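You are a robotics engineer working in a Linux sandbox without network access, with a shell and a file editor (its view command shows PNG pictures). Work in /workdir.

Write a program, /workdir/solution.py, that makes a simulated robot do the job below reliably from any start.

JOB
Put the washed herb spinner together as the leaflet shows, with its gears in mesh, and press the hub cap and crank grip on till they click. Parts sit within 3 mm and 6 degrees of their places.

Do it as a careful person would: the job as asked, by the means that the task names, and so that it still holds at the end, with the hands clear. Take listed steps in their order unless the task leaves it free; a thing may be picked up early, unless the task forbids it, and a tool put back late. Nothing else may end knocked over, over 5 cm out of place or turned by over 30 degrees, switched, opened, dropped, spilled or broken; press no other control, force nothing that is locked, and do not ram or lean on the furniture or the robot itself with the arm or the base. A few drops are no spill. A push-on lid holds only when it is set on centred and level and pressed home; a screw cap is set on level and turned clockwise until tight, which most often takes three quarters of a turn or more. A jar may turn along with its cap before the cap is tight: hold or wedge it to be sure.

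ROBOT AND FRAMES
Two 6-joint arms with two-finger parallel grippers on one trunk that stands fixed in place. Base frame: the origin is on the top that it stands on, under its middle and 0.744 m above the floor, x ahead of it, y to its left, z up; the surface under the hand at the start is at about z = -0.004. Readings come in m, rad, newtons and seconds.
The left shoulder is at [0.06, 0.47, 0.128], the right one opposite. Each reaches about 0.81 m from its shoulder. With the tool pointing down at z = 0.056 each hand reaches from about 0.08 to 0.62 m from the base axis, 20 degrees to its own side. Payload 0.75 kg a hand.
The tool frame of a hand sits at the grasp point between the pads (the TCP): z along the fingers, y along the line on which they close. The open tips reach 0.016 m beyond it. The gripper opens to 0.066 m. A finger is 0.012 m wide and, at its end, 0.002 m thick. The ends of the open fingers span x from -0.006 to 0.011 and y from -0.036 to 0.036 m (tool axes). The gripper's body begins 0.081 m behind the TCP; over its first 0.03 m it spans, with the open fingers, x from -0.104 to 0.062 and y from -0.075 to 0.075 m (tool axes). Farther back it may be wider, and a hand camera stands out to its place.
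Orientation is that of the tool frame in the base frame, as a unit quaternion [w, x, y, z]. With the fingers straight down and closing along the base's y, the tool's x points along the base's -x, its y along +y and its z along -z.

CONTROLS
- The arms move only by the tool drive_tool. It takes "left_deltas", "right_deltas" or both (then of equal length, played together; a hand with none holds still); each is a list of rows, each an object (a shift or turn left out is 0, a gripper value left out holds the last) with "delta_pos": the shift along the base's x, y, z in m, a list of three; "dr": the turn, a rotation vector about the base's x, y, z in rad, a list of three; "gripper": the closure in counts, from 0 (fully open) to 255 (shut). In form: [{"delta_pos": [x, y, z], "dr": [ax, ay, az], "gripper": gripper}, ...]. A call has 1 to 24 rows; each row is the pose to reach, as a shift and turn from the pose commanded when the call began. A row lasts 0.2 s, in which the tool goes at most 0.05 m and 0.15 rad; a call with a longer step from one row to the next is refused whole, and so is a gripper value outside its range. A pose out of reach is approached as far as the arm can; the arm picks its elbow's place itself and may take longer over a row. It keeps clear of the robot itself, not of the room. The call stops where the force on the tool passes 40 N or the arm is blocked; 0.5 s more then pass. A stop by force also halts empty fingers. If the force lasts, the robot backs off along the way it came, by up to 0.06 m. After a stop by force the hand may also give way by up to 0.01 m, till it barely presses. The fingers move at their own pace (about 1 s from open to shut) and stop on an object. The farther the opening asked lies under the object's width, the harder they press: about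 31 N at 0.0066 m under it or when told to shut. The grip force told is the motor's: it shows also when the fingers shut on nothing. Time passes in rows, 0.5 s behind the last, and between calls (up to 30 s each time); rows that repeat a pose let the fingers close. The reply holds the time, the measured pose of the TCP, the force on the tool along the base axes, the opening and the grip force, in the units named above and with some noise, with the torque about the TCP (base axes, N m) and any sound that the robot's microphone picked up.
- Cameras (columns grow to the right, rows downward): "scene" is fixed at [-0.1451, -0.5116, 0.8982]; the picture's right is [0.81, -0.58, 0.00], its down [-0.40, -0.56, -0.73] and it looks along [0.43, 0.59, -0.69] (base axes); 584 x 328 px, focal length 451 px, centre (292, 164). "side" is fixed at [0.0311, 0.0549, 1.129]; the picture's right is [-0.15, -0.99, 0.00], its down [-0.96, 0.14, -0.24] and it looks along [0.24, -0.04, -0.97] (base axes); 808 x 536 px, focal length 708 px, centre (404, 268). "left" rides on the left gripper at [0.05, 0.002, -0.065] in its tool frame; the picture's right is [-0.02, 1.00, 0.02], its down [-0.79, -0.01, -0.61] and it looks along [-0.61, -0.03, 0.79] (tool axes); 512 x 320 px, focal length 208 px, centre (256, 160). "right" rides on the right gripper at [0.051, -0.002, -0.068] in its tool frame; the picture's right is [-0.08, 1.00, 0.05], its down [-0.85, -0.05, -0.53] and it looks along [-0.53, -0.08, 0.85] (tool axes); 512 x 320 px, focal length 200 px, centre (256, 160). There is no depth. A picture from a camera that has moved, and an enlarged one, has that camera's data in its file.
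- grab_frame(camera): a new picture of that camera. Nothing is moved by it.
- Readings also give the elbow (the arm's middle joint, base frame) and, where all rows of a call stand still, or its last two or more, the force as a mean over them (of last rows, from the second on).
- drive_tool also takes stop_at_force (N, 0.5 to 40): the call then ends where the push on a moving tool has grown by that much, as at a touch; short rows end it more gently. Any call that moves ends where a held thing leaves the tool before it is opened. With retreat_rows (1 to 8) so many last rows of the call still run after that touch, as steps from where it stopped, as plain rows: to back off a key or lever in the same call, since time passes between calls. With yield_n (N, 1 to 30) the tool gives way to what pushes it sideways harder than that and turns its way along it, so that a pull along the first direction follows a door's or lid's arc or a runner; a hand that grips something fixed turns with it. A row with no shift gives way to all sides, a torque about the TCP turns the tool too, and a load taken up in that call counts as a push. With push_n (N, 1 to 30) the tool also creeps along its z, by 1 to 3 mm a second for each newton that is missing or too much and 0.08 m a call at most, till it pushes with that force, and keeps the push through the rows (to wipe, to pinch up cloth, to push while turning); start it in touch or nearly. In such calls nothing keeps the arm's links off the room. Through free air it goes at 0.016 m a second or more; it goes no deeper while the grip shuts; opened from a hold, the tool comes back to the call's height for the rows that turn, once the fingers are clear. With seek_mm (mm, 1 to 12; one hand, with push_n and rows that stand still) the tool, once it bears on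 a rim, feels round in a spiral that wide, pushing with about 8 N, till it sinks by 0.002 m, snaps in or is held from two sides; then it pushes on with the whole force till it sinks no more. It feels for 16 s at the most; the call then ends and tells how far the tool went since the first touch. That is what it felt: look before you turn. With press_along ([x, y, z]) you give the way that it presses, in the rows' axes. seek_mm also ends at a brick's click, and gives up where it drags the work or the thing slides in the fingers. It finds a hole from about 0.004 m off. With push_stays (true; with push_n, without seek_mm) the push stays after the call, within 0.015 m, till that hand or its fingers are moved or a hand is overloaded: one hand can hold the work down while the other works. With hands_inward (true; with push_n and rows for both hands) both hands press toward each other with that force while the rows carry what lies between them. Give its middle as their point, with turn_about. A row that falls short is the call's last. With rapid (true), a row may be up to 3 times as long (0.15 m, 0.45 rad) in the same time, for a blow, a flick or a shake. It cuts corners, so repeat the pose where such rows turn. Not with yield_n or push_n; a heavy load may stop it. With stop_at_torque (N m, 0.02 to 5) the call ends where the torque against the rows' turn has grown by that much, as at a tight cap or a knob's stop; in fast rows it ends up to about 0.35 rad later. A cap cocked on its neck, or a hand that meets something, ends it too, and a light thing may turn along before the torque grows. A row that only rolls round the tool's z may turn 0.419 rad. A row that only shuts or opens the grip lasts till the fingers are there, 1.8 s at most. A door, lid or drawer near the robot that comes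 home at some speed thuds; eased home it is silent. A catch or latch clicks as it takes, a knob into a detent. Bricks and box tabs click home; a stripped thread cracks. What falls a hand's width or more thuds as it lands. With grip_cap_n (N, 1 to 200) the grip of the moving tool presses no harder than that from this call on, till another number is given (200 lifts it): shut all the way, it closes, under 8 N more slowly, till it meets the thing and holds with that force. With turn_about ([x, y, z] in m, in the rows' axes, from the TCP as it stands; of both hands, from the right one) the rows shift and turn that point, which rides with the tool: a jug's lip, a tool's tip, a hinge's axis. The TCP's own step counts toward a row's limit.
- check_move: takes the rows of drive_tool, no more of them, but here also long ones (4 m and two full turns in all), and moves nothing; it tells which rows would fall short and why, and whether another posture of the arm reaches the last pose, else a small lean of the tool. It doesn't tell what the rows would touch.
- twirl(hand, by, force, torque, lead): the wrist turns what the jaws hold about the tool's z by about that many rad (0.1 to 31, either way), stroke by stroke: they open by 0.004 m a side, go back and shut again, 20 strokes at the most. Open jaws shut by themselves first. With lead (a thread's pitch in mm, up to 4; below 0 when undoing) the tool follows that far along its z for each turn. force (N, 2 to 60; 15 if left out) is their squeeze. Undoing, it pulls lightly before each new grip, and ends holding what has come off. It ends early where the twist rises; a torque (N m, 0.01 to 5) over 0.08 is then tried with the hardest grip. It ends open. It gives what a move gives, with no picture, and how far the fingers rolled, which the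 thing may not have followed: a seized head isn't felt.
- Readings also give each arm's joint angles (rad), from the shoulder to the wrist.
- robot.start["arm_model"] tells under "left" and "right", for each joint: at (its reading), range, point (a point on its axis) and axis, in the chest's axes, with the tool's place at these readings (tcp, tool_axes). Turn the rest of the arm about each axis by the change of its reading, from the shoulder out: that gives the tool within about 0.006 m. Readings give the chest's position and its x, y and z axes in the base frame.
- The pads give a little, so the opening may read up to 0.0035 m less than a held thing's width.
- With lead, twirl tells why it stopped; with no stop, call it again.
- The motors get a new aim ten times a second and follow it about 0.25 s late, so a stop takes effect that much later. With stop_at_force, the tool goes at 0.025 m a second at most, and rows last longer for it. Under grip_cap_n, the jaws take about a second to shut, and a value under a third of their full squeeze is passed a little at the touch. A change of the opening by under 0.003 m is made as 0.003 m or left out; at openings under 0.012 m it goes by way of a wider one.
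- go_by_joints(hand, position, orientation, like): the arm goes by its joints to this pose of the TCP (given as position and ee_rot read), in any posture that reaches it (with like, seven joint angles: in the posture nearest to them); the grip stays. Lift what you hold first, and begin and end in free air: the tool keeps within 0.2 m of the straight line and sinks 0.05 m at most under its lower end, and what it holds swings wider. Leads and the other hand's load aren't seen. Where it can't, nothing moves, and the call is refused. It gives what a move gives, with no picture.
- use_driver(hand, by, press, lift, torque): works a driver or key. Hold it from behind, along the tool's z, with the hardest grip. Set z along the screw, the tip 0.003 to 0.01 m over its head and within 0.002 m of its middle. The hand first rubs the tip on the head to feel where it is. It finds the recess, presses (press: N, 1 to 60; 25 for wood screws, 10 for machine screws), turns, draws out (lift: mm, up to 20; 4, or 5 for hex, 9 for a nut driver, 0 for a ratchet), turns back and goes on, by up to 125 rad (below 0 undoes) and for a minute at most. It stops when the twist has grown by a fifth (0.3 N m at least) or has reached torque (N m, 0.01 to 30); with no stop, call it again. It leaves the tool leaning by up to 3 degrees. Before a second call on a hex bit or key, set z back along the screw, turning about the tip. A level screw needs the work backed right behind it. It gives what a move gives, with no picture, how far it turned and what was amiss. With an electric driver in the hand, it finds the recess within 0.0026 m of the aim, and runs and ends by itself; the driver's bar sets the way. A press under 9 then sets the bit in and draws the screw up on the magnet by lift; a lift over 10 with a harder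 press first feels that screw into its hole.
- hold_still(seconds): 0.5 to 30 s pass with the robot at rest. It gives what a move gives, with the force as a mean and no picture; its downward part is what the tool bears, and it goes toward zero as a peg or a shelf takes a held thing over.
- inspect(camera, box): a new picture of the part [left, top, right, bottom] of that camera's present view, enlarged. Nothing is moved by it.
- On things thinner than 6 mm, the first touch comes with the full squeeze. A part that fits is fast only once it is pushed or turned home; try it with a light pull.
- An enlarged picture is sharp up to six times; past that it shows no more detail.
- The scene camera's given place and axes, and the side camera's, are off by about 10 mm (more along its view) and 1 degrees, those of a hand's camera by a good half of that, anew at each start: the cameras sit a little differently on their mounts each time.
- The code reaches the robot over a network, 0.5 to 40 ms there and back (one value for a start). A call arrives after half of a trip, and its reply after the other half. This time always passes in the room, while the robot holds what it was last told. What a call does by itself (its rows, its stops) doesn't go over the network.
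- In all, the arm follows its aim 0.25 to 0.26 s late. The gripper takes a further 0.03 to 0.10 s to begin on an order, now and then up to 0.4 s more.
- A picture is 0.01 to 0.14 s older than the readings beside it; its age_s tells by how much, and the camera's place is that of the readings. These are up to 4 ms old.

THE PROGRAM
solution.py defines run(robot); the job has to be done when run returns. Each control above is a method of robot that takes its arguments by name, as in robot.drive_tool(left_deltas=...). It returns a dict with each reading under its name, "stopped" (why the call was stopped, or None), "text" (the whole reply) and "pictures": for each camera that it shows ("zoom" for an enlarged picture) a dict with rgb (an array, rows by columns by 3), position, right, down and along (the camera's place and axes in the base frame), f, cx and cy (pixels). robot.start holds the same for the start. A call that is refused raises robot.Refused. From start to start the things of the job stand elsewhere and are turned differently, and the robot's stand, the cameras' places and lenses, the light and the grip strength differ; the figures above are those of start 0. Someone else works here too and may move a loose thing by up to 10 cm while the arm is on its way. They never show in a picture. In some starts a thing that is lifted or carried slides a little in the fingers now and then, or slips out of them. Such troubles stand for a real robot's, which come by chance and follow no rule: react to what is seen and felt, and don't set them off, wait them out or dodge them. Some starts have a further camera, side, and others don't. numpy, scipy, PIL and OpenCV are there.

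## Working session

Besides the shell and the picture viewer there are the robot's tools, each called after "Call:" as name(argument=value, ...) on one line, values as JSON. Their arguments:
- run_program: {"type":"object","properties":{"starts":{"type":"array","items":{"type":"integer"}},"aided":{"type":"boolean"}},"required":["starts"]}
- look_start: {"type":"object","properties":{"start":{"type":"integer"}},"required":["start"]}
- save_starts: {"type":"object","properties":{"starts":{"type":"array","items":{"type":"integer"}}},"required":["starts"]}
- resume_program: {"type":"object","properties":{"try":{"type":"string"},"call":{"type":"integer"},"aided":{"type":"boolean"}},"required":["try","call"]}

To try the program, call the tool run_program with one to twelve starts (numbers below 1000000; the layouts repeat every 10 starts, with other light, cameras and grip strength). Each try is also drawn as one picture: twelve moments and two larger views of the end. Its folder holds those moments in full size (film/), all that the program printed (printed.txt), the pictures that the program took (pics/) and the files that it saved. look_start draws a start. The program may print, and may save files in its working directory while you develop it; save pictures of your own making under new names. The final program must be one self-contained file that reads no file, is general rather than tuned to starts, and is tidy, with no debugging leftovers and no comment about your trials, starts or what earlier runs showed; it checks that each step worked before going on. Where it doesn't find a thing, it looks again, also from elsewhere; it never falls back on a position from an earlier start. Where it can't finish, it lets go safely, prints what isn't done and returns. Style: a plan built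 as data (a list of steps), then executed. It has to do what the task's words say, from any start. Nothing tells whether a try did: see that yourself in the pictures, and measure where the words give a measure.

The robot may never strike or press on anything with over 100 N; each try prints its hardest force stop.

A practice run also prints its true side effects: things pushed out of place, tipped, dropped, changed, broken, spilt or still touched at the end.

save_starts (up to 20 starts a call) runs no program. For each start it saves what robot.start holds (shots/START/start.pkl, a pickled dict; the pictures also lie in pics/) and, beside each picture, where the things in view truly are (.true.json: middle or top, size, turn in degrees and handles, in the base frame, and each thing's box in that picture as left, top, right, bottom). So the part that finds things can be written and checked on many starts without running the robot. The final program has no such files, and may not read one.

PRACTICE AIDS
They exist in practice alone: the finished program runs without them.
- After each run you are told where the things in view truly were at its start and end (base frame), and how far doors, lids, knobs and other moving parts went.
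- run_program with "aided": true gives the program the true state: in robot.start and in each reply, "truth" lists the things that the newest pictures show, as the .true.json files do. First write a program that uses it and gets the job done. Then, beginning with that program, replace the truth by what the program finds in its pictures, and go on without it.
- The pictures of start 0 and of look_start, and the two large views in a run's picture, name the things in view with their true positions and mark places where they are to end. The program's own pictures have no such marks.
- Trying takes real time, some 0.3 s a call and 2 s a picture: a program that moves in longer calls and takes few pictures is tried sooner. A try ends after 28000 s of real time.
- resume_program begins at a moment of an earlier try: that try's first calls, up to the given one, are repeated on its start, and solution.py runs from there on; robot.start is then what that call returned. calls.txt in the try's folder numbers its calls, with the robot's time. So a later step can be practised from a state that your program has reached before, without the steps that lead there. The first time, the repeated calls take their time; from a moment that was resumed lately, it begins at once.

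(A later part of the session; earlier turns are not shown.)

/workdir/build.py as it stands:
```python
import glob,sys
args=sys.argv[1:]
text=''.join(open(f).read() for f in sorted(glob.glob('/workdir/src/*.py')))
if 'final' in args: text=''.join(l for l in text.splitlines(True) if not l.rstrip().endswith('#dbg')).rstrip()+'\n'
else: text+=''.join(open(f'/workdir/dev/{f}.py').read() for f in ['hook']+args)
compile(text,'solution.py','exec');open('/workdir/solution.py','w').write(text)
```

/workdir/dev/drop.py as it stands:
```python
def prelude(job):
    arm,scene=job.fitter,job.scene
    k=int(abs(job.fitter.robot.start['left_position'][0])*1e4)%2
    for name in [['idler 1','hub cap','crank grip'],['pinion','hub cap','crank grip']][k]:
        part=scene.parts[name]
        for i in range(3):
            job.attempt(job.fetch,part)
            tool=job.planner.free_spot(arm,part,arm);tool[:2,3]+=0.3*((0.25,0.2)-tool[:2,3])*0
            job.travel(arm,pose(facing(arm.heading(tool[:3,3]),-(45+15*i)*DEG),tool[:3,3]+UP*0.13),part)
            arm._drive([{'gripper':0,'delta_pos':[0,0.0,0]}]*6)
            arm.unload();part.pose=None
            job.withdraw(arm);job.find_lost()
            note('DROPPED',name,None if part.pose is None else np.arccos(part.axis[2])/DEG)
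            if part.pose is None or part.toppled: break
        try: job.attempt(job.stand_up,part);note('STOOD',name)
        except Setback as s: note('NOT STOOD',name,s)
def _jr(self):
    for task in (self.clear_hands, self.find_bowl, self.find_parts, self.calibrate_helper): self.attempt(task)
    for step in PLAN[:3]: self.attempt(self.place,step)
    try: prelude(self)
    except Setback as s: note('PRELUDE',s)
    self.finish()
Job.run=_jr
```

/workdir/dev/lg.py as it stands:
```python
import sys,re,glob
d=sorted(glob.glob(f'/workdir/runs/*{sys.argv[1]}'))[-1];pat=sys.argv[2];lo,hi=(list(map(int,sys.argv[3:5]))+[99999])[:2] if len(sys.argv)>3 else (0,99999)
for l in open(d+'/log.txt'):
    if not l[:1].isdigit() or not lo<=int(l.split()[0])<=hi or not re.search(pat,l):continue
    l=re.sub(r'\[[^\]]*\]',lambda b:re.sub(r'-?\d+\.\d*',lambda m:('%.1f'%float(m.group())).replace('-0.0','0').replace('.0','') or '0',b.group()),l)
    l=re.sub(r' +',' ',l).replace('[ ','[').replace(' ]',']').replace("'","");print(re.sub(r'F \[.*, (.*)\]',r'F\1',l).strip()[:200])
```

```bash
cd /workdir && python dev/lg.py 031_start71 'see|spot|SETBACK|PICK|grip' 384 394 | cut -c1-220; python dev/lg.py 031_start71 'see|spot|SETBACK|PICK|grip|move|trim' 629 661 | cut -c1-220; python dev/lg.py 031_start75 '.' 424 445 | cut -c1-260; cat dev/sh.py | head -40
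```

```text
384 spot pinion 0.0 0.19 74 off 378 [341.8 580.6 -5.7] [0.2 -0.8] {hex: 0.18, teeth: 0.05}
384 PICK pinion left -33.08 -40.0 1 7.27 [65.4 282.6 6]
388 see pinion 0.21 74 {hex: 0.17, teeth: 0.17} d [-0.1 0.8 -8.1 -14.6 11.2 -4.6] z -2.07 tilt [45 -35.4] yaw -133.2
389 see pinion 0.5 74 {hex: 0.04, teeth: 0.16} d [0.5 2.6 -5.9 12.1 -21.2 -10.6] z 0.16 tilt [40 -40.3] yaw 26.7
392 see pinion 0.22 74 {hex: 0.04, teeth: 0.12} d [2.5 -2.7 1.4 -0.3 -0.5 -0.8] z 1.62 tilt [39.3 -40.8] yaw 24.7
393 see pinion 0.28 74 {hex: 0.09, teeth: 0.02} d [-11.2 14.8 -8.7 0.9 1.6 3.7] z -8.5 tilt [42.7 -37.8] yaw 34.0
393 SETBACK the pinion is not where it should be
629 spot pinion 0.0 0.55 74 off 10 [65.4 282.7 6] [47.8 -31.5]
629 PICK pinion left 146.63 40.0 1 8.82 [65.4 282.7 6]
632 move left [0 0 -33.6 0 0 0] miss [2.1 0.8 -0.5 -0.4 0 0.1] W [0.9 0.8 0.7 0.3 0.5 0.9]
634 see pinion 0.31 74 {hex: 0.19, teeth: 0.22} d [-3.1 1.5 -0.5 -26.2 12.6 -1.9] z 5.43 tilt [47 -32.7] yaw -119.5
635 see pinion 0.4 74 {hex: 0.17, teeth: 0.05} d [-5.8 11.2 4.2 -22.4 10 -7.1] z 10.18 tilt [43.8 -36.7] yaw -121.0
636 move left [-29.6 24.2 -25.5 0.4 0 -0.1] miss [-0.2 -0.2 -1.1 0 0 0] W [0.9 0.8 0.7 0.3 0.5 0.9]
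638 see pinion 0.31 74 {hex: 0.17, teeth: 0.06} d [2.8 -1.6 2.5 1 1.2 0.2] z 12.64 tilt [44 -36.6] yaw -124.1
639 see pinion 0.32 74 {hex: 0.08, teeth: 0.07} d [-7.4 5.3 -4.4 1.2 1.5 0.9] z 5.8 tilt [44.5 -36.1] yaw -124.4
640 move left [2.9 -1.4 -12.6 0 0 0] miss [-0.8 -0.2 0.8 0.2 -0.2 -0.1] W [0.9 0.8 0.7 0.2 0.5 0.9]
642 see pinion 0.35 74 {hex: 0.1, teeth: 0.06} d [-6.6 4.3 -2.9 1.6 1.9 0.5] z 9.73 tilt [44.3 -36.3] yaw -129.2
643 see pinion 0.36 74 {hex: 0.1, teeth: 0.06} d [-6.6 4.3 -2.7 2.1 2.6 0.6] z 9.93 tilt [44.4 -36.2] yaw -130.9
644 move left [-5.8 4.6 -11.9 -0.2 0.2 0.1] miss [0.3 -0.1 -1.1 0.1 -0.3 0.4] W [0.9 0.8 0.7 0.2 0.5 0.9]
646 see pinion 0.32 74 {hex: 0.09, teeth: 0.12} d [4.9 -3.6 2.4 1.1 1.3 0.8] z 12.15 tilt [44.8 -35.7] yaw -132.1
647 see pinion 0.37 74 {hex: 0.11, teeth: 0.08} d [-17.6 7.2 -0.1 -4.7 -5.5 5.5] z 9.66 tilt [47.3 -31.6] yaw -108.4
648 trim [4.6 -3.4 2.4] 0.0 miss [-1.1 0.1 0.3]
650 see pinion 0.32 74 {hex: 0.08, teeth: 0.09} d [-4.2 3.1 -0.2 0.1 0.2 -0.3] z 11.9 tilt [44.6 -35.9] yaw -132.9
651 see pinion 0.34 74 {hex: 0.1, teeth: 0.11} d [-4.1 3.1 -0.1 0.5 0.6 -0.5] z 12.03 tilt [44.5 -36.1] yaw -134.3
652 trim [-3.1 3 -0.7] 0.0 miss [0.7 0.3 -0.4]
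654 see pinion 0.33 74 {hex: 0.09, teeth: 0.11} d [1 -0.8 1.3 1.6 1.9 0.1] z 13.24 tilt [44.6 -35.7] yaw -138.2
655 see pinion 0.33 74 {hex: 0.09, teeth: 0.12} d [1.1 -0.8 1.5 1.9 2.3 0.1] z 13.42 tilt [44.6 -35.7] yaw -139.3
656 trim [0.3 -1.1 1.5] 0.0 miss [-0.1 0.7 -0.1]
658 see pinion 0.34 74 {hex: 0.1, teeth: 0.09} d [-0.4 0.3 -0.2 -0.3 -0.4 -0.1] z 13.02 tilt [44.6 -35.8] yaw -137.1
659 see pinion 0.33 74 {hex: 0.11, teeth: 0.1} d [-0.5 0.4 -0.4 -0.8 -1.1 0] z 12.8 tilt [44.7 -35.8] yaw -135.3
660 grip 0.0 25.99
660 SETBACK the fingers missed the pinion
661 PICK hub cap left -75.0 0.0 1 0.02 [200.6 80.8 -2.6]
424 move left [0 0 35 0 0 0] miss [-0.4 0.4 -0.3 0.1 0 0.2] W [1.2 1 0.9 0.2 0.3 0.7]
426 see idler 1 0.58 112 {teeth: 0.45} d [0 0 0 -0.1 0 0.1] z 26.31 tilt [-0.1 0] yaw -8.9
427 TEXT None left hand out of reach, approached as far as the arm can: row 21 (row 21: the arm would meet the robots body; short by 0.041 m and 0.017 rad) | the left upper arm leant on something, up 
427 PRELUDE the left arm stopped (out of reach)
428 TEXT None the left upper arm leant on something, up to 7 N
428 move right [-0.3 -0.2 -0.2 0 0.3 0] miss [0.2 0.4 -0.1 0.1 0.1 0] W [1.1 1 1 0.7 1 0.8]
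429 TEXT None the left upper arm leant on something, up to 7 N
430 TEXT None the left upper arm leant on something, up to 7 N
431 TEXT None the left upper arm leant on something, up to 7 N
431 move right [0.2 0.4 -0.1 0.1 0.1 0] miss [0.6 0 -0.5 0 0.3 0] W [1.1 1 1 0.7 1 0.8]
432 TEXT None the left upper arm leant on something, up to 7 N
433 TEXT None the left upper arm leant on something, up to 7 N
434 TEXT None the left upper arm leant on something, up to 7 N
434 move right [-0.6 -0.2 0.9 -0.1 -0.7 -0.1] miss [0.1 0.9 0.3 0 -0.3 0] W [1.1 1 1 0.7 1 0.8]
435 TEXT None left hand out of reach, approached as far as the arm can: row 1 (row 1: the arm would meet the robots body; short by 0.028 m and 0.122 rad) | the left upper arm leant on something, up to
436 TEXT None left hand out of reach, approached as far as the arm can: row 1 (row 1: the arm would meet the robots body; short by 0.026 m and 0.122 rad) | the left upper arm leant on something, up to
436 SET DOWN idler 1 [160.5 299.1 17.4] -60.0
437 TEXT None left hand out of reach, approached as far as the arm can: row 1 (row 1: the arm would meet the robots body; short by 0.029 m and 0.122 rad) | the left upper arm leant on something, up to
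438 TEXT None left hand out of reach, approached as far as the arm can: row 1 (row 1: the arm would meet the robots body; short by 0.029 m and 0.122 rad) | the left upper arm leant on something, up to
439 TEXT None left hand out of reach, approached as far as the arm can: row 1 (row 1: the arm would meet the robots body; short by 0.026 m and 0.122 rad) | the left upper arm leant on something, up to
exec(open('/workdir/dev/load.py').read())
ims=[];Rs={}
for a in sys.argv[1:]:
    if 'start' in a: R=Run(a);continue
    n,*r=a.split(':');n=int(n)
    I=R.img(n) if not r else R.show(n,r[0] or None,int(r[1]) if len(r)>1 else -1)
    I=cv2.resize(I,(512,round(512*I.shape[0]/I.shape[1])),interpolation=cv2.INTER_AREA);cv2.putText(I,a,(3,14),0,0.5,(0,255,255));ims.append(I)
mont(ims,3 if len(ims)!=4 else 2,k=float(os.environ.get('K',0.8)))
```

```bash
cd /workdir && cat src/40_arm.py
```

```text
# ---------------------------------------------------------------- the arms

class Setback(Exception):
    """A step did not work out and has to be begun again."""


class Stop(Setback):
    """The robot has stopped a move."""


MISHAPS = Setback, ValueError, np.linalg.LinAlgError


class Chain:
    """The kinematics of one arm."""
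    JOINTS = [0, 1, 3, 4, 5, 6]
    LEAST_ELBOW, MOST_STRETCH, MOST_BEND = 0.4, 0.592, 2.08
    STIFFNESS = np.array([43.0, 265.0, 227.0, 78.0, 37.0, 10.0])
    SOFTNESS = np.array([[0, 0, 0], [54, 54, 18], [0, 43, 56], [0, 0, 0], [0, 0, 31], [0, 0, 0]]) * 1e-3
    DRAG, DRAG_BY_LOAD = np.array([4.3, 0.6, 1.0, 1.8, 1.6, 4.0]) * 1e-3, np.array([0, 0.48, 0.55, 0, 0, 0])

    def __init__(self, start, side):
        model, chest = start["arm_model"][side], np.array(start["chest position"])
        self.rest, self.limits, points, axes = (np.array(model[key], float)[self.JOINTS]
                                                for key in ("at", "range", "point", "axis"))
        self.points, self.axes = points + chest, unit(axes)
        self.spins = np.array([np.cross(np.eye(3), axis) for axis in self.axes])
        self.rest_tool = pose(Rotation.from_matrix(np.array(model["tool_axes"]).T).as_matrix(), model["tcp"] + chest)
        self.shoulder, elbow, wrist = self.points[[1, 2, 4]]
        self.span = norm(elbow - self.shoulder) + norm(wrist - elbow)
        self.hand = norm(self.rest_tool[:3, 3] - wrist)
        self.limits[2, 0] = self.LEAST_ELBOW

    def links(self, joints):
        turns = (joints - self.rest)[:, None, None]
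        turns = np.eye(3) + np.sin(turns) * self.spins + (1 - np.cos(turns)) * self.spins @ self.spins
        frames = [np.eye(4)]
        for turn, point in zip(turns, self.points):
            frames.append(frames[-1] @ pose(turn, point - turn @ point))
        return np.array(frames[1:])

    def forward(self, joints):
        return self.links(joints)[-1] @ self.rest_tool

    def skeleton(self, joints):
        """The joints' axes, a point on each, and the TCP."""
        frames = self.links(joints)
        axes = np.einsum("kij,kj->ki", frames[:, :3, :3], self.axes)
        points = np.einsum("kij,kj->ki", frames[:, :3, :3], self.points) + frames[:, :3, 3]
        return axes, points, (frames[-1] @ self.rest_tool)[:3, 3]

    def jacobian(self, joints):
        axes, points, tcp = self.skeleton(joints)
        return np.c_[np.cross(axes, tcp - points), axes].T

    def droop(self, joints):
        """How far each joint's aim has to lead it to bear the arm's own weight."""
        axes, points, tcp = self.skeleton(joints)
        limbs = np.diff([points[1], points[2], points[4], tcp], axis=0)
        return (self.SOFTNESS * np.cross(axes[:, None], limbs)[..., 2]).sum(1)

    def drag(self, joints):
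        """How far each joint's aim has to lead it to overcome a middling friction, which grows with the load."""
        return self.DRAG + self.DRAG_BY_LOAD * np.abs(self.droop(joints))

    def inverse(self, goal, joints):
        for _ in range(25):
            error = difference(goal, self.forward(joints))
            if np.abs(error).max() < 1e-6:
                break
            slope = self.jacobian(joints)
            step = np.linalg.solve(slope.T @ slope + 1e-5 * np.eye(6), slope.T @ error)
            joints = np.clip(joints + step * min(1, 0.5 / np.abs(step).max()), *self.limits.T)
        return joints

    def posture(self, tool):
        """How far the wrist is from the shoulder at this pose, how far it is bent, and how far it is twisted."""
        wrist = tool[:3, 3] - self.hand * tool[:3, 2] - self.shoulder
        stretch = norm(wrist)
        slope = np.arcsin(wrist[2] / stretch) - np.arccos(min(stretch / self.span, 1))
        forearm = polar(np.cos(slope), bearing(wrist), np.sin(slope))
        return stretch, np.arccos(forearm @ tool[:3, 2]), wrap(heading_of(tool) - bearing(wrist))

    def within_reach(self, tool):
        """The pose, drawn in toward the shoulder as far as it takes to reach it."""
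        inward = -polar(MM, bearing(tool[:3, 3] - self.shoulder))
        for _ in range(250):
            stretch, bend, _ = self.posture(tool)
            if stretch < self.MOST_STRETCH and bend < self.MOST_BEND:
                break
            tool = shifted(tool, inward)
        return tool


class Arm:
    """One arm with its gripper and camera. Its moves take up the joints' friction in advance."""
    NUDGE = np.array([0, 0, 0, 0, 0, 0.04])
    FINE = [1, 3, 4, 5]
    EMPTY, FULL_OPENING = 0.7 * MM, 66.1 * MM

    def __init__(self, robot, side):
        self.robot, self.side, self.chain = robot, side, Chain(robot.start, side)
        self.offsets, self.friction = np.zeros(6), np.ones(6)
        self.last_way, self.last_lag, self.reversals = np.zeros(6), np.zeros(6), np.zeros(6)
        self.load, self.clicks, self.calibrated = None, 0, False
        self._take(robot.start)
        self._reset_aim()
        self.picture = Picture(robot.start["pictures"][side])
        self.mount = inv(self.tool) @ self.picture.camera

    def _take(self, reply):
        self.reply = reply
        self.reading = np.array(reply[self.side + "_joint angles"], float)[Chain.JOINTS]
        self.opening = reply[self.side + "_grip_width"]
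        if self.load is not None:
            self.load.pose = self.tool @ self.load.hand
        self.clicks += re.search(r"heard.*(snap|click)", reply.get("text") or "") is not None

    def _reset_aim(self):
        self.wanted, self.aim = self.reading, self.reading + self.chain.droop(self.reading)
        self.strain, self.lead = np.zeros(6), np.zeros(6)

    def _rebase(self):
        """Takes the place where the arm has come to rest as the one that its present aim stands for."""
        self.wanted = self.reading
        self.lead = self.aim - self.reading - self.strain - self.chain.droop(self.reading)

    @property
    def joints(self):
        return self.reading + self.offsets

    @property
    def tool(self):
        return self.chain.forward(self.joints)

    @property
    def goal(self):
        """Where the tool would be if nothing held it back."""
        return self.chain.forward(self.wanted + self.offsets)

    @property
    def held_up(self):
        """How far something keeps the tool above its goal."""
        return self.tool[2, 3] - self.goal[2, 3]

    def heading(self, point):
        return bearing(point[:2] - self.chain.shoulder[:2])

    def _call(self, control, **arguments):
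        try:
            return control(**arguments)
        except self.robot.Refused as refusal:
            raise Setback(f"the robot refused a call ({refusal})") from refusal

    def _drive(self, rows, **options):
        self._take(self._call(self.robot.drive_tool, **{self.side + "_deltas": rows}, **options))
        note_reply(self)  #dbg

    def _send(self, aims):
        """Sends joint aims as rows of tool poses, split where a step is too long for one row."""
        rows = [self.aim]
        for aim in aims:
            step = difference(self.chain.forward(aim), self.chain.forward(rows[-1]))
            count = int(max(norm(step[:3]) / 0.044, norm(step[3:]) / 0.135)) + 1
            rows += list(np.linspace(rows[-1], aim, count + 1)[1:])
        for first in range(1, len(rows), 24):
            batch, origin = rows[first:first + 24], self.chain.forward(self.aim)
            changes = [difference(self.chain.forward(aim), origin).tolist() for aim in batch]
            self.aim = batch[-1]
            self._drive([{"delta_pos": change[:3], "dr": change[3:]} for change in changes])
            if self.reply["stopped"] or "short" in self.reply["text"] or np.abs(self.aim - self.reading).max() > 0.25:
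                self._reset_aim()
                raise Stop(f"the {self.side} arm stopped ({self.reply['stopped'] or 'out of reach'})")

    def _follow(self, path, touching):
        """Takes the joints along a path, each aim leading by the friction in its direction of travel."""
        aims, anchor = [self.aim], path[0]
        travel = np.ptp(path, axis=0)
        for joints in path[1:]:
            moving = np.abs(joints - anchor) > np.minimum(0.5e-3, travel / 20)
            way = np.sign(np.where(moving, joints - anchor, self.strain)) * (travel > 0.4e-3)
            self.strain = way * self.friction * self.chain.drag(joints)
            anchor, self.wanted = np.where(moving, joints, anchor), joints - self.offsets
            aims.append(self.wanted + self.chain.droop(self.wanted) + self.lead + self.strain)
        before, last = self.reading, aims[-1]
        # The motors ignore a tiny step, unless it comes together with a roll of the wrist.
        if not touching and norm(difference(self.chain.forward(last), self.chain.forward(self.aim))[:3]) < 2 * MM:
            aims[-1:] = last + self.NUDGE, last
        self._send(aims[1:] + [last])
        if touching:
            self.last_way = np.zeros(6)
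        else:
            self._learn_friction(self.reading - before)

    def _learn_friction(self, moved):
        """A joint that has turned back shows its friction in how far its lag has changed."""
        lag = self.aim - self.reading - self.chain.droop(self.reading)
        way = np.sign(self.strain) * (moved * np.sign(self.strain) > 1.5e-3)
        if np.abs(moved[1:3]).max() > 0.2:
            self.last_way = np.zeros(6)
        turned = way * self.last_way < 0
        self.reversals += turned
        surprise = np.clip((way * (lag - self.last_lag) / 2 - 0.3e-3) / self.chain.drag(self.joints) - self.friction,
                           -0.5, 0.5)
        self.friction = np.clip(self.friction + turned * surprise / np.minimum(self.reversals + 1.5, 8), 0.1, 2)
        self.last_way, self.last_lag = np.where(way, way, self.last_way), np.where(way, lag, self.last_lag)

    def move(self, *goals, speed=0.16, touching=False):
        """Moves the tool through poses in straight lines. In touch it goes on from its goal, not from its place."""
        if not touching:
            self._rebase()
        path, origin = [self.wanted + self.offsets], self.goal
        for goal in goals:
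            change = difference(goal, origin)
            length = max(norm(change[:3]), 0.3 * norm(change[3:])) / (0.2 * speed)
            paces = np.ones(1) if length < 0.4 else np.r_[0.35, np.ones(int(length + 0.3)), 0.35]
            for share in np.cumsum(paces) / paces.sum():
                path.append(self.chain.inverse(self.chain.within_reach(nudged(origin, change * share)), path[-1]))
            origin = goal
        self._follow(path, touching)
        note("   move", self.side, change * U, "miss", difference(self.tool, goal) * U, "W", self.friction)  #dbg

    def travel(self, goal, height):
        """Goes to a pose by way of this height, turning the way round that keeps the wrist from winding up."""
        here = self.tool
        up, over = (shifted(end, UP * max(0.0, height - end[2, 3])) for end in (here, goal))
        turn = self.chain.posture(over)[2] - self.chain.posture(up)[2]
        turn += wrap(self.heading(over[:3, 3]) - self.heading(up[:3, 3]))
        halfway = [pose(rot_z(turn / 2) @ up[:3, :3], (up[:3, 3] + over[:3, 3]) / 2)] * bool(abs(turn) > 2.2)
        self.move(*[up] * bool(height > here[2, 3]), *halfway, *[over] * bool(height > goal[2, 3]), goal)

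    def trim(self, point, shift, spin=0.0, touching=False):
        """Shifts a point of the tool finely. The waist and the elbow, whose steps are coarse, stay still."""
        if not touching:
            self._rebase()
        joints, step = self.wanted + self.offsets, np.zeros(6)
        slope = self.chain.jacobian(joints)[:, self.FINE]
        at_point = slope[:3] + np.cross(slope[3:].T, point - self.tool[:3, 3]).T
        step[self.FINE] = np.linalg.solve(np.vstack([at_point, slope[5]]), np.r_[shift, spin])
        rows = int(max(norm(shift) / (4 * MM), abs(spin) / (4 * DEG))) + 1
        self._follow(np.linspace(joints, joints + step, rows + 1), touching)
        note("   trim", np.array(shift) / MM, spin / DEG, "miss", difference(self.tool, self.goal)[:3] / MM)  #dbg

    def bear_down(self, newtons):
        """Adds a straight downward push, by leading each soft joint with its share of the load."""
        joints = self.wanted + self.offsets
        step = -newtons * self.chain.jacobian(self.joints)[2] / Chain.STIFFNESS
        self._follow(np.linspace(joints, joints + step, int(abs(newtons) / 4) + 2), touching=True)
        note("   bear", newtons, "miss", difference(self.tool, self.goal)[:3] / MM, "F", self.reply[self.side + "_wrist_force"])  #dbg

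    def bend_elbow(self):
        """Brings an elbow that is straight, or bent backward, round to its working side. The hand stays about in place."""
        for _ in range(3):
            if self.reading[2] > Chain.LEAST_ELBOW:
                return
            joints = self.reading + (0.8 - self.reading[2]) * np.array([0, -0.6, 1, 0, -0.4, 0])
            tool = self.chain.forward(joints)
            self._take(self._call(self.robot.go_by_joints, hand=self.side, position=tool[:3, 3].tolist(),
                                  orientation=np.roll(Rotation.from_matrix(tool[:3, :3]).as_quat(), 1).tolist(),
                                  like=np.insert(joints, 2, 0).tolist()))
            note("ELBOW", self.reading)  #dbg
            self.aim = joints
            with suppress(Stop):
                self._send([self.reading + self.chain.droop(self.reading)])
            self._reset_aim()

    def relax(self):
        """Takes the push off whatever the hand bears on."""
        with suppress(Stop):
            self.move(self.tool, speed=0.04, touching=True)

    def unload(self):
        self.load.hand, self.load = None, None

    def grip(self, opening):
        counts = int(np.clip(round(255 * (1 - opening / self.FULL_OPENING)), 0, 255))
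        self._drive([{"gripper": counts}] * 2)

    def view_from(self, tool, scale):
        """The camera's view from this pose of the hand, in which the fingers hide what they cover."""
        view = View(self.picture, tool @ self.mount, scale)
        view.screen(Fingers(self.opening), tool, MM)
        return view

    def look(self, scale):
        self.picture = Picture(self._call(self.robot.grab_frame, camera=self.side)["pictures"][self.side])
        view = self.view_from(self.tool, scale)
        view.source = lambda box: self._call(self.robot.inspect, camera=self.side, box=box)["pictures"]["zoom"]
        return view

    def calibrate(self):
        """Finds where the camera really sits, from the dark outline of the open fingers."""
        if self.calibrated:
            return
        view, fingers, tool = self.look(1.0), Fingers(self.opening), self.tool
        view.screens = []
        picture, points = view.pictures[0], view.local(apply(tool, fingers.points * MM))
        cores = np.array([fingers.place((2, 2, 4), side) for side in np.sign(fingers.points[:, 1])])
        pixels = picture.project(points)
        ahead = picture.project(view.local(apply(tool, (fingers.points + fingers.tangents) * MM)))
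        inward = unit(ahead - pixels)[:, ::-1] * (2.5, -2.5)
        inward *= np.sign(((picture.project(view.local(apply(tool, cores * MM))) - pixels) * inward).sum(1))[:, None]
        steps = np.arange(-15, 16) * MM
        shifts = np.stack(np.meshgrid(steps, steps, 1.5 * steps[::2]), -1).reshape(-1, 3)
        pixels, light = picture.project(points + shifts[:, None]), np.log(picture.rgb.max(-1) + 12)
        contrast = np.tanh(2 * (picture.sample(pixels - inward, light) - picture.sample(pixels + inward, light)))
        guess = shifted(tool, view.camera[:3, :3] @ shifts[contrast.mean(1).argmax()])
        fit = view.fit(fingers, guess, 3 * MM, 0.4 * DEG, 0.4 * DEG, reach=1.5 * MM)
        if fit.score > 0.6:
            self.mount, self.calibrated = inv(fit.pose) @ view.camera, True
        note("FINGERS", self.side, fit.score)  #dbg
```

```bash
cd /workdir && python dev/sh.py 031_start71 387 388:pinion 389:pinion 392:pinion 634:pinion 650:pinion 2>&1 | tail -3; cat src/20_shape.py; sed -n 1,148p src/25_parts.py
```

```text
# ---------------------------------------------------------------- shapes of the parts

class Shape:
    """A part's sharp edges and opaque faces, in mm about its own axis, from its foot up."""

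    def __init__(self):
        self.points, self.tangents, self.tags = np.zeros((0, 3)), np.zeros((0, 3)), []
        self.faces, self.flanks, self.discs = [], [], []

    def _add(self, points, tangents, tag):
        self.points = np.vstack([self.points, points])
        self.tangents = np.vstack([self.tangents, np.broadcast_to(tangents, points.shape)])
        self.tags += [tag] * len(points)

    def lathe(self, tag, profile, rims=(), flanks=(), at=(0.0, 0.0)):
        """Adds a turned body: its (radius, height) profile, and which corners and stretches show as edges."""
        for i in rims:
            radius, height = profile[i]
            count = 24 if radius < 5.8 else 56 if radius < 20 else 140
            angles = (np.arange(count) + 0.5) * 2 * np.pi / count
            self._add(polar(radius, angles, height) + [*at[:2], 0], polar(1, angles + np.pi / 2), tag)
        faces = [(*at[:2], *a, *b) for a, b in zip(profile, profile[1:])]
        self.faces += faces
        self.discs += [(*at[:2], height, radius) for radius, height in profile]
        self.flanks += [(faces[i], tag) for i in flanks]
        return self

    def foot(self, *radii):
        """Adds circles on the underside, which show only once the part has toppled."""
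        return self.lathe("foot", [(radius, 0) for radius in (0, *radii, self.discs[0][3])], range(1, len(radii) + 1))

    def line(self, tag, a, b, count):
        a, b = np.array(a, float), np.array(b, float)
        self._add(a + np.outer((np.arange(count) + 1) / (count + 1), b - a), unit(b - a), tag)
        return self

    def outline(self, eye):
        """Points, directions and tags of all edges, with the flanks' outlines as seen from eye."""
        points, tangents, tags = [self.points], [self.tangents], list(self.tags)
        shares = np.linspace(0.1, 0.9, 9)
        for (x, y, r0, z0, r1, z1), tag in self.flanks:
            toward = eye[:2] - (x, y)
            cosine = (r0 + (r1 - r0) * (eye[2] - z0) / (z1 - z0)) / (norm(toward) + 1e-9)
            if abs(cosine) < 0.95:
                for angle in bearing(toward) + np.array([-1, 1]) * np.arccos(cosine):
                    a, b = polar(r0, angle, z0), polar(r1, angle, z1)
                    points.append(a + np.outer(shares, b - a) + (x, y, 0))
                    tangents.append(np.tile(unit(b - a), (len(shares), 1)))
                    tags += [tag] * len(shares)
        return np.vstack(points), np.vstack(tangents), np.array(tags)

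    def hides(self, points, eye):
        """Which of the points a face of this shape hides from eye."""
        x, y, r0, z0, r1, z1 = np.array(self.faces, float).T
        ray = unit(eye - points)
        dx, dy, dz = ray.T[:, :, None]
        px, py, pz = points[:, :1] - x, points[:, 1:2] - y, points[:, 2:] - z0
        flat = z0 == z1
        rise = np.where(flat, 1.0, z1 - z0)
        slope = (r1 - r0) / rise
        with np.errstate(all="ignore"):
            t = -pz / dz
            radius = np.hypot(px + t * dx, py + t * dy)
            hit = flat & (t > 0.6) & ((radius - r0) * (radius - r1) < 0)
            level = r0 + slope * pz
            a = dx * dx + dy * dy - (slope * dz) ** 2
            b = px * dx + py * dy - level * slope * dz
            root = np.sqrt(b * b - a * (px * px + py * py - level * level))
            for t in ((-b - root) / a, (-b + root) / a):
                hit |= ~flat & (t > 0.6) & (np.abs((pz + t * dz) / rise - 0.5) < 0.5)
        return hit.any(1)


class Fingers(Shape):
    """The outline of both fingers as the hand's camera sees it, in mm in the tool frame."""
    EDGES = (((6.5, 0, 15), (-2, 0, 15), 10), ((-1.99, -0.23, 16), (-16.86, 3.93, -24), 24),
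             ((7.3, 0.78, 16), (10.84, 8.85, -2), 16))
    KNUCKLE = 21, 38, -33  # the outer corner of a finger's thick base

    def __init__(self, opening):
        super().__init__()
        self.half = opening / MM / 2
        for side in (-1, 1):
            for a, b, count in self.EDGES:
                self.line("finger", self.place(a, side), self.place(b, side), count)

    def place(self, point, side):
        return np.add(point, (0, self.half, 0)) * (1, side, 1)

    def hides(self, points, eye):
        rays = points - eye
        _, y, z = (eye + rays * (self.KNUCKLE[0] - eye[0]) / np.minimum(rays[:, :1], -1e-6)).T
        hidden = (points[:, 0] < self.KNUCKLE[0]) & (z < self.KNUCKLE[2]) & (np.abs(y) > self.half + 3)
        hidden &= np.abs(y) < self.half + self.KNUCKLE[1]
        for side in (-1, 1):
            inside = (side * points[:, 1] > self.half) | (points[:, 0] < 3)
            for a, b, _ in self.EDGES:
                normal = unit(np.cross(self.place(a, side) - eye, self.place(b, side) - eye))
                inside &= (points - eye) @ normal * np.sign((self.place((2, 2, 4), side) - eye) @ normal) > 0.01
            hidden |= inside
        return hidden


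def add_hexagon(shape, radius, top, foot=None):
    corners = (np.arange(7) + 0.5) * 60 * DEG
    for a, b in zip(corners, corners[1:]):
        shape.line("hex", polar(radius, a, top), polar(radius, b, top), 6)
        if foot is not None:
            shape.line("hex", polar(radius, a, top), polar(radius, a, foot), 10)
    return shape


def add_teeth(shape, count, root):
    tip = root + 3.85
    shape.discs.append((0, 0, 9, tip))
    for angle in np.arange(count) * 2 * np.pi / count:
        turn = rot_z(angle)
        shape.line("teeth", turn @ (root, 0, 9), turn @ (tip, 0, 9), 3)
        for side in (-1, 1):
            shape.line("teeth", turn @ (tip, 0.4 * side, 1.2), turn @ (tip, 0.4 * side, 7.5), 2)
            shape.line("teeth", turn @ (root, 1.7 * side, 1.2), turn @ (tip, 0.4 * side, 1.2), 2)
    return shape


def lid_shape():
    shape = Shape().lathe("body", [(78.75, 0), (78.75, 12), (52.3, 12), (52.3, 24), (50.4, 24), (49, 22.4),
                                   (49, 12), (7.5, 12), (7.5, 9)], range(8))
    for angle in np.arange(3) * 120 * DEG:
        shape.lathe("pins", [(3, 12), (3, 26), (2, 27), (0, 27)], (0, 1), (0,), polar(PIN_CIRCLE, angle))
    return shape


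@dataclass(frozen=True)
class Hold:
    """Where the fingertips take a part: how far off its axis, how high, how thick it is there, how wide they open."""
    radius: float
    height: float
    width: float
    opening: float
    gap: float = 9  # by how much they open to let go of it on its seat


@dataclass(frozen=True)
class Mark:
    """The edges that show how a part is turned."""
    tag: str
    period: float  # the angle after which they repeat
    step: float = 2.0  # the angle between two turns that are tried,
    slack: float = 0.15  # and how far off an edge may lie in such a try
    least: int = 16  # how many of their points have to be in view


@dataclass(frozen=True, eq=False)
class Kind:
    """What is known of a part beforehand, in mm and degrees at the nominal size."""
    shape: Shape
    tone: tuple  # weights of log red, green and blue that set it off from the table
    rims: tuple  # (radius, height) of the circles that make its silhouette
    hold: Hold
    mark: Mark = None
    lean: float = 0.0  # how far the hand may lean while fitting it
    rests: tuple = ()  # the tilts at which it may come to lie after a fall,
    rescue: Hold = None  # and where it is taken then

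    @property
    def radius(self):
        return self.rims[0][0]

    @property
    def height(self):
        return max(disc[2] for disc in self.shape.discs)

    @property
    def large(self):
        return self.radius > 30

    def sole(self, axis):
        """How far the part reaches below the middle of its foot, when its axis points this way."""
        return max(radius * norm(axis[:2]) - height * axis[2] for _, _, height, radius in self.shape.discs)


PIN_CIRCLE, CRANK_ARM = 27.0, 36.0
PINION_TEETH, IDLER_TEETH, RING_TEETH = 12, 15, 42
ROUND = ("body", "shaft", "foot")
STEEL, GREEN, WHITE = (-2.4, 1.6, 0.8), (-1.3, 1.6, -0.3), (-0.5, 0.5, 1.2)
RED, YELLOW, BLACK = (1.2, -1.5, 0), (-0.3, 1.6, -1.2), (-0.5, -0.3, 0)

BOWL = Kind(
    Shape().lathe("body", [(64.6, 2), (74.77, 82), (71.66, 82), (62, 4), (0, 4)], (1, 2), (0,))
           .lathe("body", [(26, 4), (26, 9), (5, 9), (5, 14.5), (1.5, 18), (0, 18)], (1, 2, 3, 4), (2, 3)),
    STEEL, ((74.8, 82),), Hold(72.5, 69, 3, 26))
BASKET = Kind(
    Shape().lathe("body", [(54.8, 0), (63.75, 62), (60.7, 62), (51.9, 4), (5.5, 4), (5.5, 0)], range(5), (0,)),
    GREEN, ((63.8, 62), (54.8, 0)), Hold(61.6, 53, 3, 26, 5), lean=15)
PLATE = Kind(
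    add_hexagon(Shape().lathe("body", [(59, 0), (60, 6), (63.8, 6), (63.8, 9), (7, 9)], (2, 3))
                       .lathe("shaft", [(7, 9), (7, 21.4), (4.9, 21.4), (4.9, 37.7), (4, 39.1), (4, 54), (3, 55.2),
                                        (0, 55.2)], (0, 1, 4, 5, 6), (0, 4)), 5.8, 37.7, 21.4),
    WHITE, ((63.8, 8),), Hold(0, 41, 8, 30), Mark("hex", 60), lean=15)
LID = Kind(lid_shape(), WHITE, ((78.8, 12), (78.8, 0)), Hold(50.65, 14, 3.3, 22),
           Mark("pins", 120, 2, 0.5, 45), lean=40)
PINION = Kind(
    add_teeth(add_hexagon(Shape().lathe("body", [(9.78, 0), (9.78, 9), (9.78, 18), (6.3, 18), (6.3, 0)], (2,), (1,))
                                 .foot(9.78), 6.1, 18), PINION_TEETH, 9.78),
    RED, ((12.5, 3), (9.8, 18)), Hold(0, 11, 19.6, 32), Mark("hex", 60),
    rests=(100, 180), rescue=Hold(0, 4.5, 26.5, 42))
IDLER = Kind(
    add_teeth(Shape().lathe("body", [(12.8, 0), (12.8, 9), (7, 9), (7, 18), (3.27, 18), (3.27, 16), (0, 16)],
                            (1, 2, 3, 4), (2,)).foot(4.2, 12.8), IDLER_TEETH, 12.8),
    YELLOW, ((15.5, 7),), Hold(0, 10.5, 14, 26), Mark("teeth", 24, 1.5),
    rests=(90, 138, 180), rescue=Hold(0, 4.5, 32.5, 46))
WHEEL = Kind(
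    Shape().lathe("body", [(48.3, 1.7), (48.3, 23), (47.35, 24.1), (4.45, 24.1), (4.45, 20)], range(4), (0,))
           .lathe("pins", [(6.5, 24.1), (6.5, 27), (5, 27), (5, 43), (4, 44), (0, 44)], range(5), (2,), (CRANK_ARM, 0)),
    GREEN, ((48.3, 24), (48.3, 2)), Hold(CRANK_ARM, 30, 10, 28), Mark("pins", 360, 3, 0.5, 45), lean=30)
CAP = Kind(Shape().lathe("body", [(11, 0), (11, 12), (9, 14), (0, 14)], range(3), (0,)).foot(5.6),
           WHITE, ((11, 13), (11, 0)), Hold(0, 3.5, 22, 38), rests=(90, 180), rescue=Hold(0, 5.5, 22, 38))
GRIP = Kind(Shape().lathe("body", [(10.45, 0), (10.45, 25), (7.5, 28), (0, 28)], range(3), (0,)).foot(6.5),
            BLACK, ((10.5, 26), (10.5, 0)), Hold(0, 12, 21, 38), rests=(90, 180), rescue=Hold(0, 12, 21, 38))
```

View /workdir/tmp/a.png

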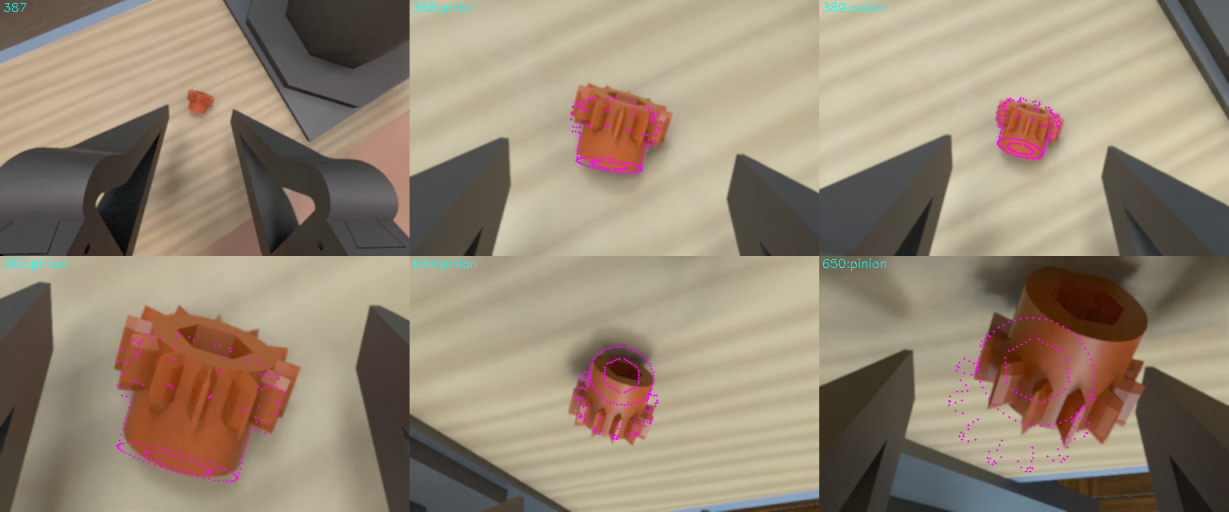

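```bash
cd /workdir && cp -r src tmp/src_topple_v1 && diff -U0 -r tmp/src_pre_topple src | grep -v '^@@' | grep '^-' | cut -c1-170
```

```text
--- tmp/src_pre_topple/10_head.py	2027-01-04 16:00:07.349155052 +0000
--- tmp/src_pre_topple/20_shape.py	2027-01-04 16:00:07.349190052 +0000
--- tmp/src_pre_topple/25_parts.py	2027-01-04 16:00:07.349230432 +0000
-ROUND = ("body", "shaft")
-    add_teeth(add_hexagon(Shape().lathe("body", [(9.78, 0), (9.78, 9), (9.78, 18), (6.3, 18), (6.3, 0)], (2,), (1,)),
-                          6.1, 18), PINION_TEETH, 9.78),
-    RED, ((12.5, 3), (9.8, 18)), Hold(0, 11, 19.6, 32), Mark("hex", 60))
-                            (1, 2, 3, 4), (2,)), IDLER_TEETH, 12.8),
-    YELLOW, ((15.5, 7),), Hold(0, 10.5, 14, 26), Mark("teeth", 24, 1.5))
-CAP = Kind(Shape().lathe("body", [(11, 0), (11, 12), (9, 14), (0, 14)], range(3), (0,)),
-           WHITE, ((11, 13), (11, 0)), Hold(0, 3.5, 22, 38))
-GRIP = Kind(Shape().lathe("body", [(10.45, 0), (10.45, 25), (7.5, 28), (0, 28)], range(3), (0,)),
-            BLACK, ((10.5, 26), (10.5, 0)), Hold(0, 12, 21, 38))
--- tmp/src_pre_topple/30_view.py	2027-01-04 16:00:07.349204452 +0000
-        keep = self.pictures[0].shows(self.pictures[0].project(self.local(world)))
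-        axes = np.vstack([guess[:3, :2].T @ self.camera[:3, :3], ray])
-        """Likely places of a part that stands at this height, by its colour against its surround: (clarity, foot)."""
-        return sorted(zip(clarity[peaks].tolist(), grid[peaks]), key=lambda spot: -spot[0])[:count]
--- tmp/src_pre_topple/40_arm.py	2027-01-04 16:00:07.349244792 +0000
--- tmp/src_pre_topple/50_scene.py	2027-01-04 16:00:07.349277102 +0000
-        sightings, chosen = [], {}
-            if sum(fit.score > self.SURE_SCORE for fit in chosen.values()) == len(parts):
-                for clarity, place in view.spots(kind, floor):
-                    taken = [(part.kind, fit.pose[:3, 3]) for part, fit in chosen.items() if fit.score > self.SURE_SCORE]
-                    taken += [(part.kind, part.place) for part in known if part.hand is None]
-                    if (norm((place - view.camera[:3, 3])[:2]) > (0.3 if lookout[1] > 0.1 else 0.45)
-                            or any(self._overlaps(kind, place, *other) for other in taken)):
-                    fit = self.match(view, kind, pose(None, place), 10 * MM, tilt, depth, turned=True)
-                    note_spot(view, kind, clarity, fit)  #dbg
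-                    if fit.score > self.LEAST_SCORE:
-        return {part: pose(rot_z(bearing(fit.pose[:3, 0])), fit.pose[:3, 3]) for part, fit in chosen.items()}
--- tmp/src_pre_topple/60_plan.py	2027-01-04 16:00:07.349262152 +0000
-        hold, axes = part.kind.hold, facing(self.heading, self.lean)
-        """Whatever lies beyond the outermost parts is taken to be somebody else's ground."""
-        x, y, _, radius = scene.columns(scene.others()).T
-        self.back, self.right, self.left = (x + radius).max(), (y - radius).min() + 0.02, (y + radius).max()
-        x, y, z = (points - UP * self.scene.table).T
-        beyond = np.max([self.right - y, y - self.left, x - self.back - 0.4 * z, 0.09 - np.hypot(x, y)], 0)
-                     min(way[:, 1].min() - self.right, self.left - way[:, 1].max())]
-        hull, columns = hand_hull(part.kind.hold.opening * MM), self.scene.columns(self.scene.others(part))
-        leans = [lean * DEG for lean in self.LEANS if lean <= most_lean]
-        grasps = [Grasp(*way) for way in product(arms, self.HEADINGS, leans, (1, -1)[:1 + part.kind.large])]
-            grasp.cost = self.cost(grasp.arm, grasp.tool(part, self.scene.unit), hull, columns) + lean_cost * grasp.lean
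-                grasp.cost += ahead ** 2 if ahead > -0.3 else np.inf
-    def delivery(self, arm, part, foot, axis=UP):
-        """The best pose of the hand in which the held part stands on this spot, and its cost."""
-        upright = rot(swing(part.pose[:3, 2], axis)) @ part.pose[:3, :3]
-        tools = [pose(rot(axis * turn) @ upright, foot) @ inv(part.hand) for turn in self.HEADINGS]
--- tmp/src_pre_topple/70_job.py	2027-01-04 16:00:07.349292712 +0000
-            if (there @ self.part.hand)[0, 3] + self.part.kind.radius * MM > self.job.planner.back + 30 * MM:
-        if part.pose is None:
-            spots = [place for _, place in view.spots(part.kind, self.seat(8 * MM)[2]) if norm(place - self.seat()) < 0.1]
-            fits = [scene.match(view, part.kind, pose(None, place), 15 * MM, 8 * DEG, 8 * MM, turned=True)
-                    for place in [self.seat(), *spots]]
-            part.pose = max(fits, key=lambda fit: fit.score).pose
-        else:
-    ATTEMPTS = 4
-        self.planner = None
-        self.planner = Planner(self.scene)
-        arm.grip(part.kind.hold.opening * MM)
-        note("  grip", arm.opening / MM, part.kind.hold.width * scene.scale)  #dbg
-        if not max(Arm.EMPTY, part.kind.hold.width * scene.unit - 5 * MM) < arm.opening < (part.kind.hold.width + 4) * MM:
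-        foot = (tool @ part.hand)[:3, 3]
-        tool = pose(rot(swing(part.pose[:3, 2], UP)) @ part.pose[:3, :3], foot) @ inv(part.hand)
-        self.scene.locate(arm.look(self.scene.scale), part, 6 * MM)
-        self.require(part)
-            shift = self.planner.grasp(part, [self.fitter, self.helper], 40, lean_cost=1.0)
-            if shift.cost < grasp.cost - 2:
-                if shift.arm is self.helper:
-                    self.park(self.fitter)
-                self.pick(part, shift)
-                self.set_down(shift.arm)
-                if shift.arm is self.helper:
-                    self.park(self.helper)
-        if self.planner is not None:
-            except Setback as setback:
-                with suppress(Setback):
-        except Setback as setback:
```

```bash
cd /workdir && cat dev/hook.py; cat dev/slips.py; cat dev/sm.py
```

```text
import pickle,time
np.set_printoptions(precision=2,suppress=True,linewidth=200)
U=np.r_[[1e3]*3,[57.3]*3]
TK={'spinner bowl':BOWL,'spinner basket':BASKET,'drive plate':PLATE,'spinner lid':LID,'pinion gear':PINION,'idler gear':IDLER,'crank wheel':WHEEL,'hub cap':CAP,'crank grip':GRIP}
KN=dict(zip(TK.values(),'bowl basket plate lid pinion idler wheel cap grip'.split()));NK={v:k for k,v in KN.items()}
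DBG=dict(n=0,robot=None,log=None,truth=None)
def note(*a):
    if DBG['log']: print(DBG['n'],*[round(float(x),2) if isinstance(x,float) else x for x in a],file=DBG['log'],flush=True)
def note_reply(arm):
    if DBG['log']: pickle.dump(dict(n=DBG['n'],side=arm.side,aim=arm.aim,q=arm.reading,strain=arm.strain,wanted=arm.wanted,off=arm.offsets,F=arm.reply[arm.side+'_wrist_force'],w=arm.opening),DBG['views'])
    t=arm.reply['text'];odd=[l for l in t.split('\n') if l and not l.startswith(('left_','right_','chest','t:','left joints','right joints'))]
    if odd or arm.reply['stopped']: note('   TEXT',arm.reply['stopped'],' | '.join(odd)[:300])
def keep(tag,view,items):
    if DBG['log']:
        pickle.dump(dict(n=DBG['n'],tag=tag,pics=[p.n for p in view.pictures],camera=view.camera,scale=view.scale/MM,items=items,screens=[(getattr(s,'half',None) or next((KN[k] for k in KN if k.shape is s),None),b,c) for s,b,c in view.screens]),DBG['views']);DBG['views'].flush()
def note_fit(view,part,f):
    note('  see',part.name,f.score,f.count,{k:round(v,2) for k,v in f.scores.items() if k!='body'} or '','d',difference(f.pose,part.pose)*U,'z',f.pose[2,3]/MM,'tilt',f.pose[:2,2]/DEG,'yaw',round(bearing(f.pose[:3,0])/DEG,1));keep('see',view,[(KN[part.kind],f.pose)])
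def note_spot(view,kind,c,f):
    d=[norm(f.pose[:2,3]-t['centre'][:2]) for t in (DBG['truth'] or [])+(DBG['truth0'] or []) if TK.get(t['name']) is kind]
    note('  spot',KN[kind],c,f.score,f.count,'off',round(min(d+[9.999])/MM),f.pose[:3,3]/MM,f.pose[:2,2]/DEG,{k:round(v,2) for k,v in f.scores.items() if k!='body'} or '');keep('spot',view,[(KN[kind],f.pose)])
def snap(point,size=0.12,cams=('scene',)):
    r=DBG['robot']
    for c in cams:
        p=r.start['pictures'].get(c)
        if p is None: continue
        P=Picture(p);v=View(P,P.camera,1);v.source=lambda box:r.inspect(camera=c,box=box)['pictures']['zoom'];v.zoom(point,size);note('snap',c)
class Counted:
    def __init__(s,r): s.r=r;s.start=r.start;s.Refused=r.Refused;DBG.update(robot=s,log=open('log.txt','w'),views=open('views.pkl','wb'),truth=r.start.get('truth'),truth0=r.start.get('truth'))
    def __getattr__(s,k):
        def call(**a):
            x=getattr(s.r,k)(**a);DBG['n']+=1
            for c,p in (x.get('pictures') or {}).items():p['n']=DBG['n']
            if x.get('truth'):DBG['truth']=x['truth'];pickle.dump(dict(n=DBG['n'],truth=[t for t in x['truth'] if t['name'] in TK]),DBG['views'])
            return x
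        return call
_pi=Picture.__init__
def _pj(s,d): _pi(s,d);s.n=d.get('n')
Picture.__init__=_pj
def tpose(t): return pose(rot_z(t['yaw']*DEG),[*t['centre'][:2],t['foot_top_z'][0]])
def note_truth(kind):
    for t in DBG['truth'] or []:
        if TK.get(t['name']) is kind and t['foot_top_z'][1]>0.05: note('   truth',KN[kind],np.array(t['centre'][:2])/MM,np.array(t['foot_top_z'])/MM,t['yaw'],t.get('tilt'))
_run=run
def run(robot): _run(Counted(robot))
exec(open('/workdir/dev/load.py').read())
tot=0
for d in sorted(glob.glob('/workdir/runs/0*_start*')):
    if int(os.path.basename(d)[:3])<int(sys.argv[1]) or not os.path.exists(d+'/log.txt'): continue
    L=open(d+'/log.txt').read().split('\n');tot+=1
    last=None;gi=0
    for i,l in enumerate(L):
        if 'PICK' in l: last=l
        if ' grip ' in l and 'see' not in l and 'spot' not in l and 'crank' not in l: gi=int(l.split()[0])
        if 'held thing left' in l:
            n=int(l.split()[0]);print(os.path.basename(d),n,'after',n-gi,' '.join(last.split()[2:4]),'thud' if any('thud' in x for x in L[i:i+6]) else '')
print(tot)
import sys,glob,re
for d in sorted(glob.glob(f'/workdir/runs/{sys.argv[1]}_*')):
    L=open(d+'/log.txt').read().split('\n');ev=[];cur=''
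    for l in L:
        w=l.split()
        if len(w)<2 or not w[0].isdigit():continue
        if w[1]=='PICK':cur=' '.join(w[2:w.index('left' if 'left' in w else 'right')])
        if w[1]=='WRIGGLE':ev.append(f'{w[0]} W:{cur}')
        if w[1] in('SETBACK','NOTE'):ev.append(w[0]+' '+re.sub(r'the |arm stopped .stopped in row .*?: ','',' '.join(w[2:]))[:40])
        pass
        if w[1]=='PICK' and w[2]=='bowl':ev.append(w[0]+' movebowl')
    print(d.split('_')[-1],'DONE' if any('ALL DONE' in l for l in L) else 'FAIL',[l for l in L if l[:1].isdigit()][-1].split()[0],'|',' | '.join(ev[:14]))
```

```bash
cd /workdir && python dev/slips.py 15
```

```text
018_start40 238 after 3 lid left 
018_start40 238 after 3 lid left 
018_start48 86 after 3 basket left 
018_start48 86 after 3 basket left 
018_start48 682 after 3 crank wheel 
018_start48 682 after 3 crank wheel 
020_start43 381 after 121 lid left 
020_start43 381 after 121 lid left 
020_start51 114 after 6 basket left thud
020_start51 114 after 6 basket left 
021_start52 376 after 104 lid left 
021_start52 376 after 104 lid left 
023_start62 204 after 6 drive plate 
023_start62 204 after 6 drive plate 
023_start62 917 after 6 crank grip thud
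023_start62 917 after 6 crank grip 
023_start70 890 after 177 drive plate 
023_start70 890 after 177 drive plate 
024_start72 179 after 3 drive plate 
024_start72 179 after 3 drive plate 
024_start73 215 after 3 lid left 
024_start73 215 after 3 lid left 
027_start86 203 after 3 drive plate 
027_start86 203 after 3 drive plate 
027_start88 122 after 3 basket left 
027_start88 122 after 3 basket left 
90
```

```bash
cd /workdir; python build.py && wc -l solution.py
```

```text
1799 solution.py
```

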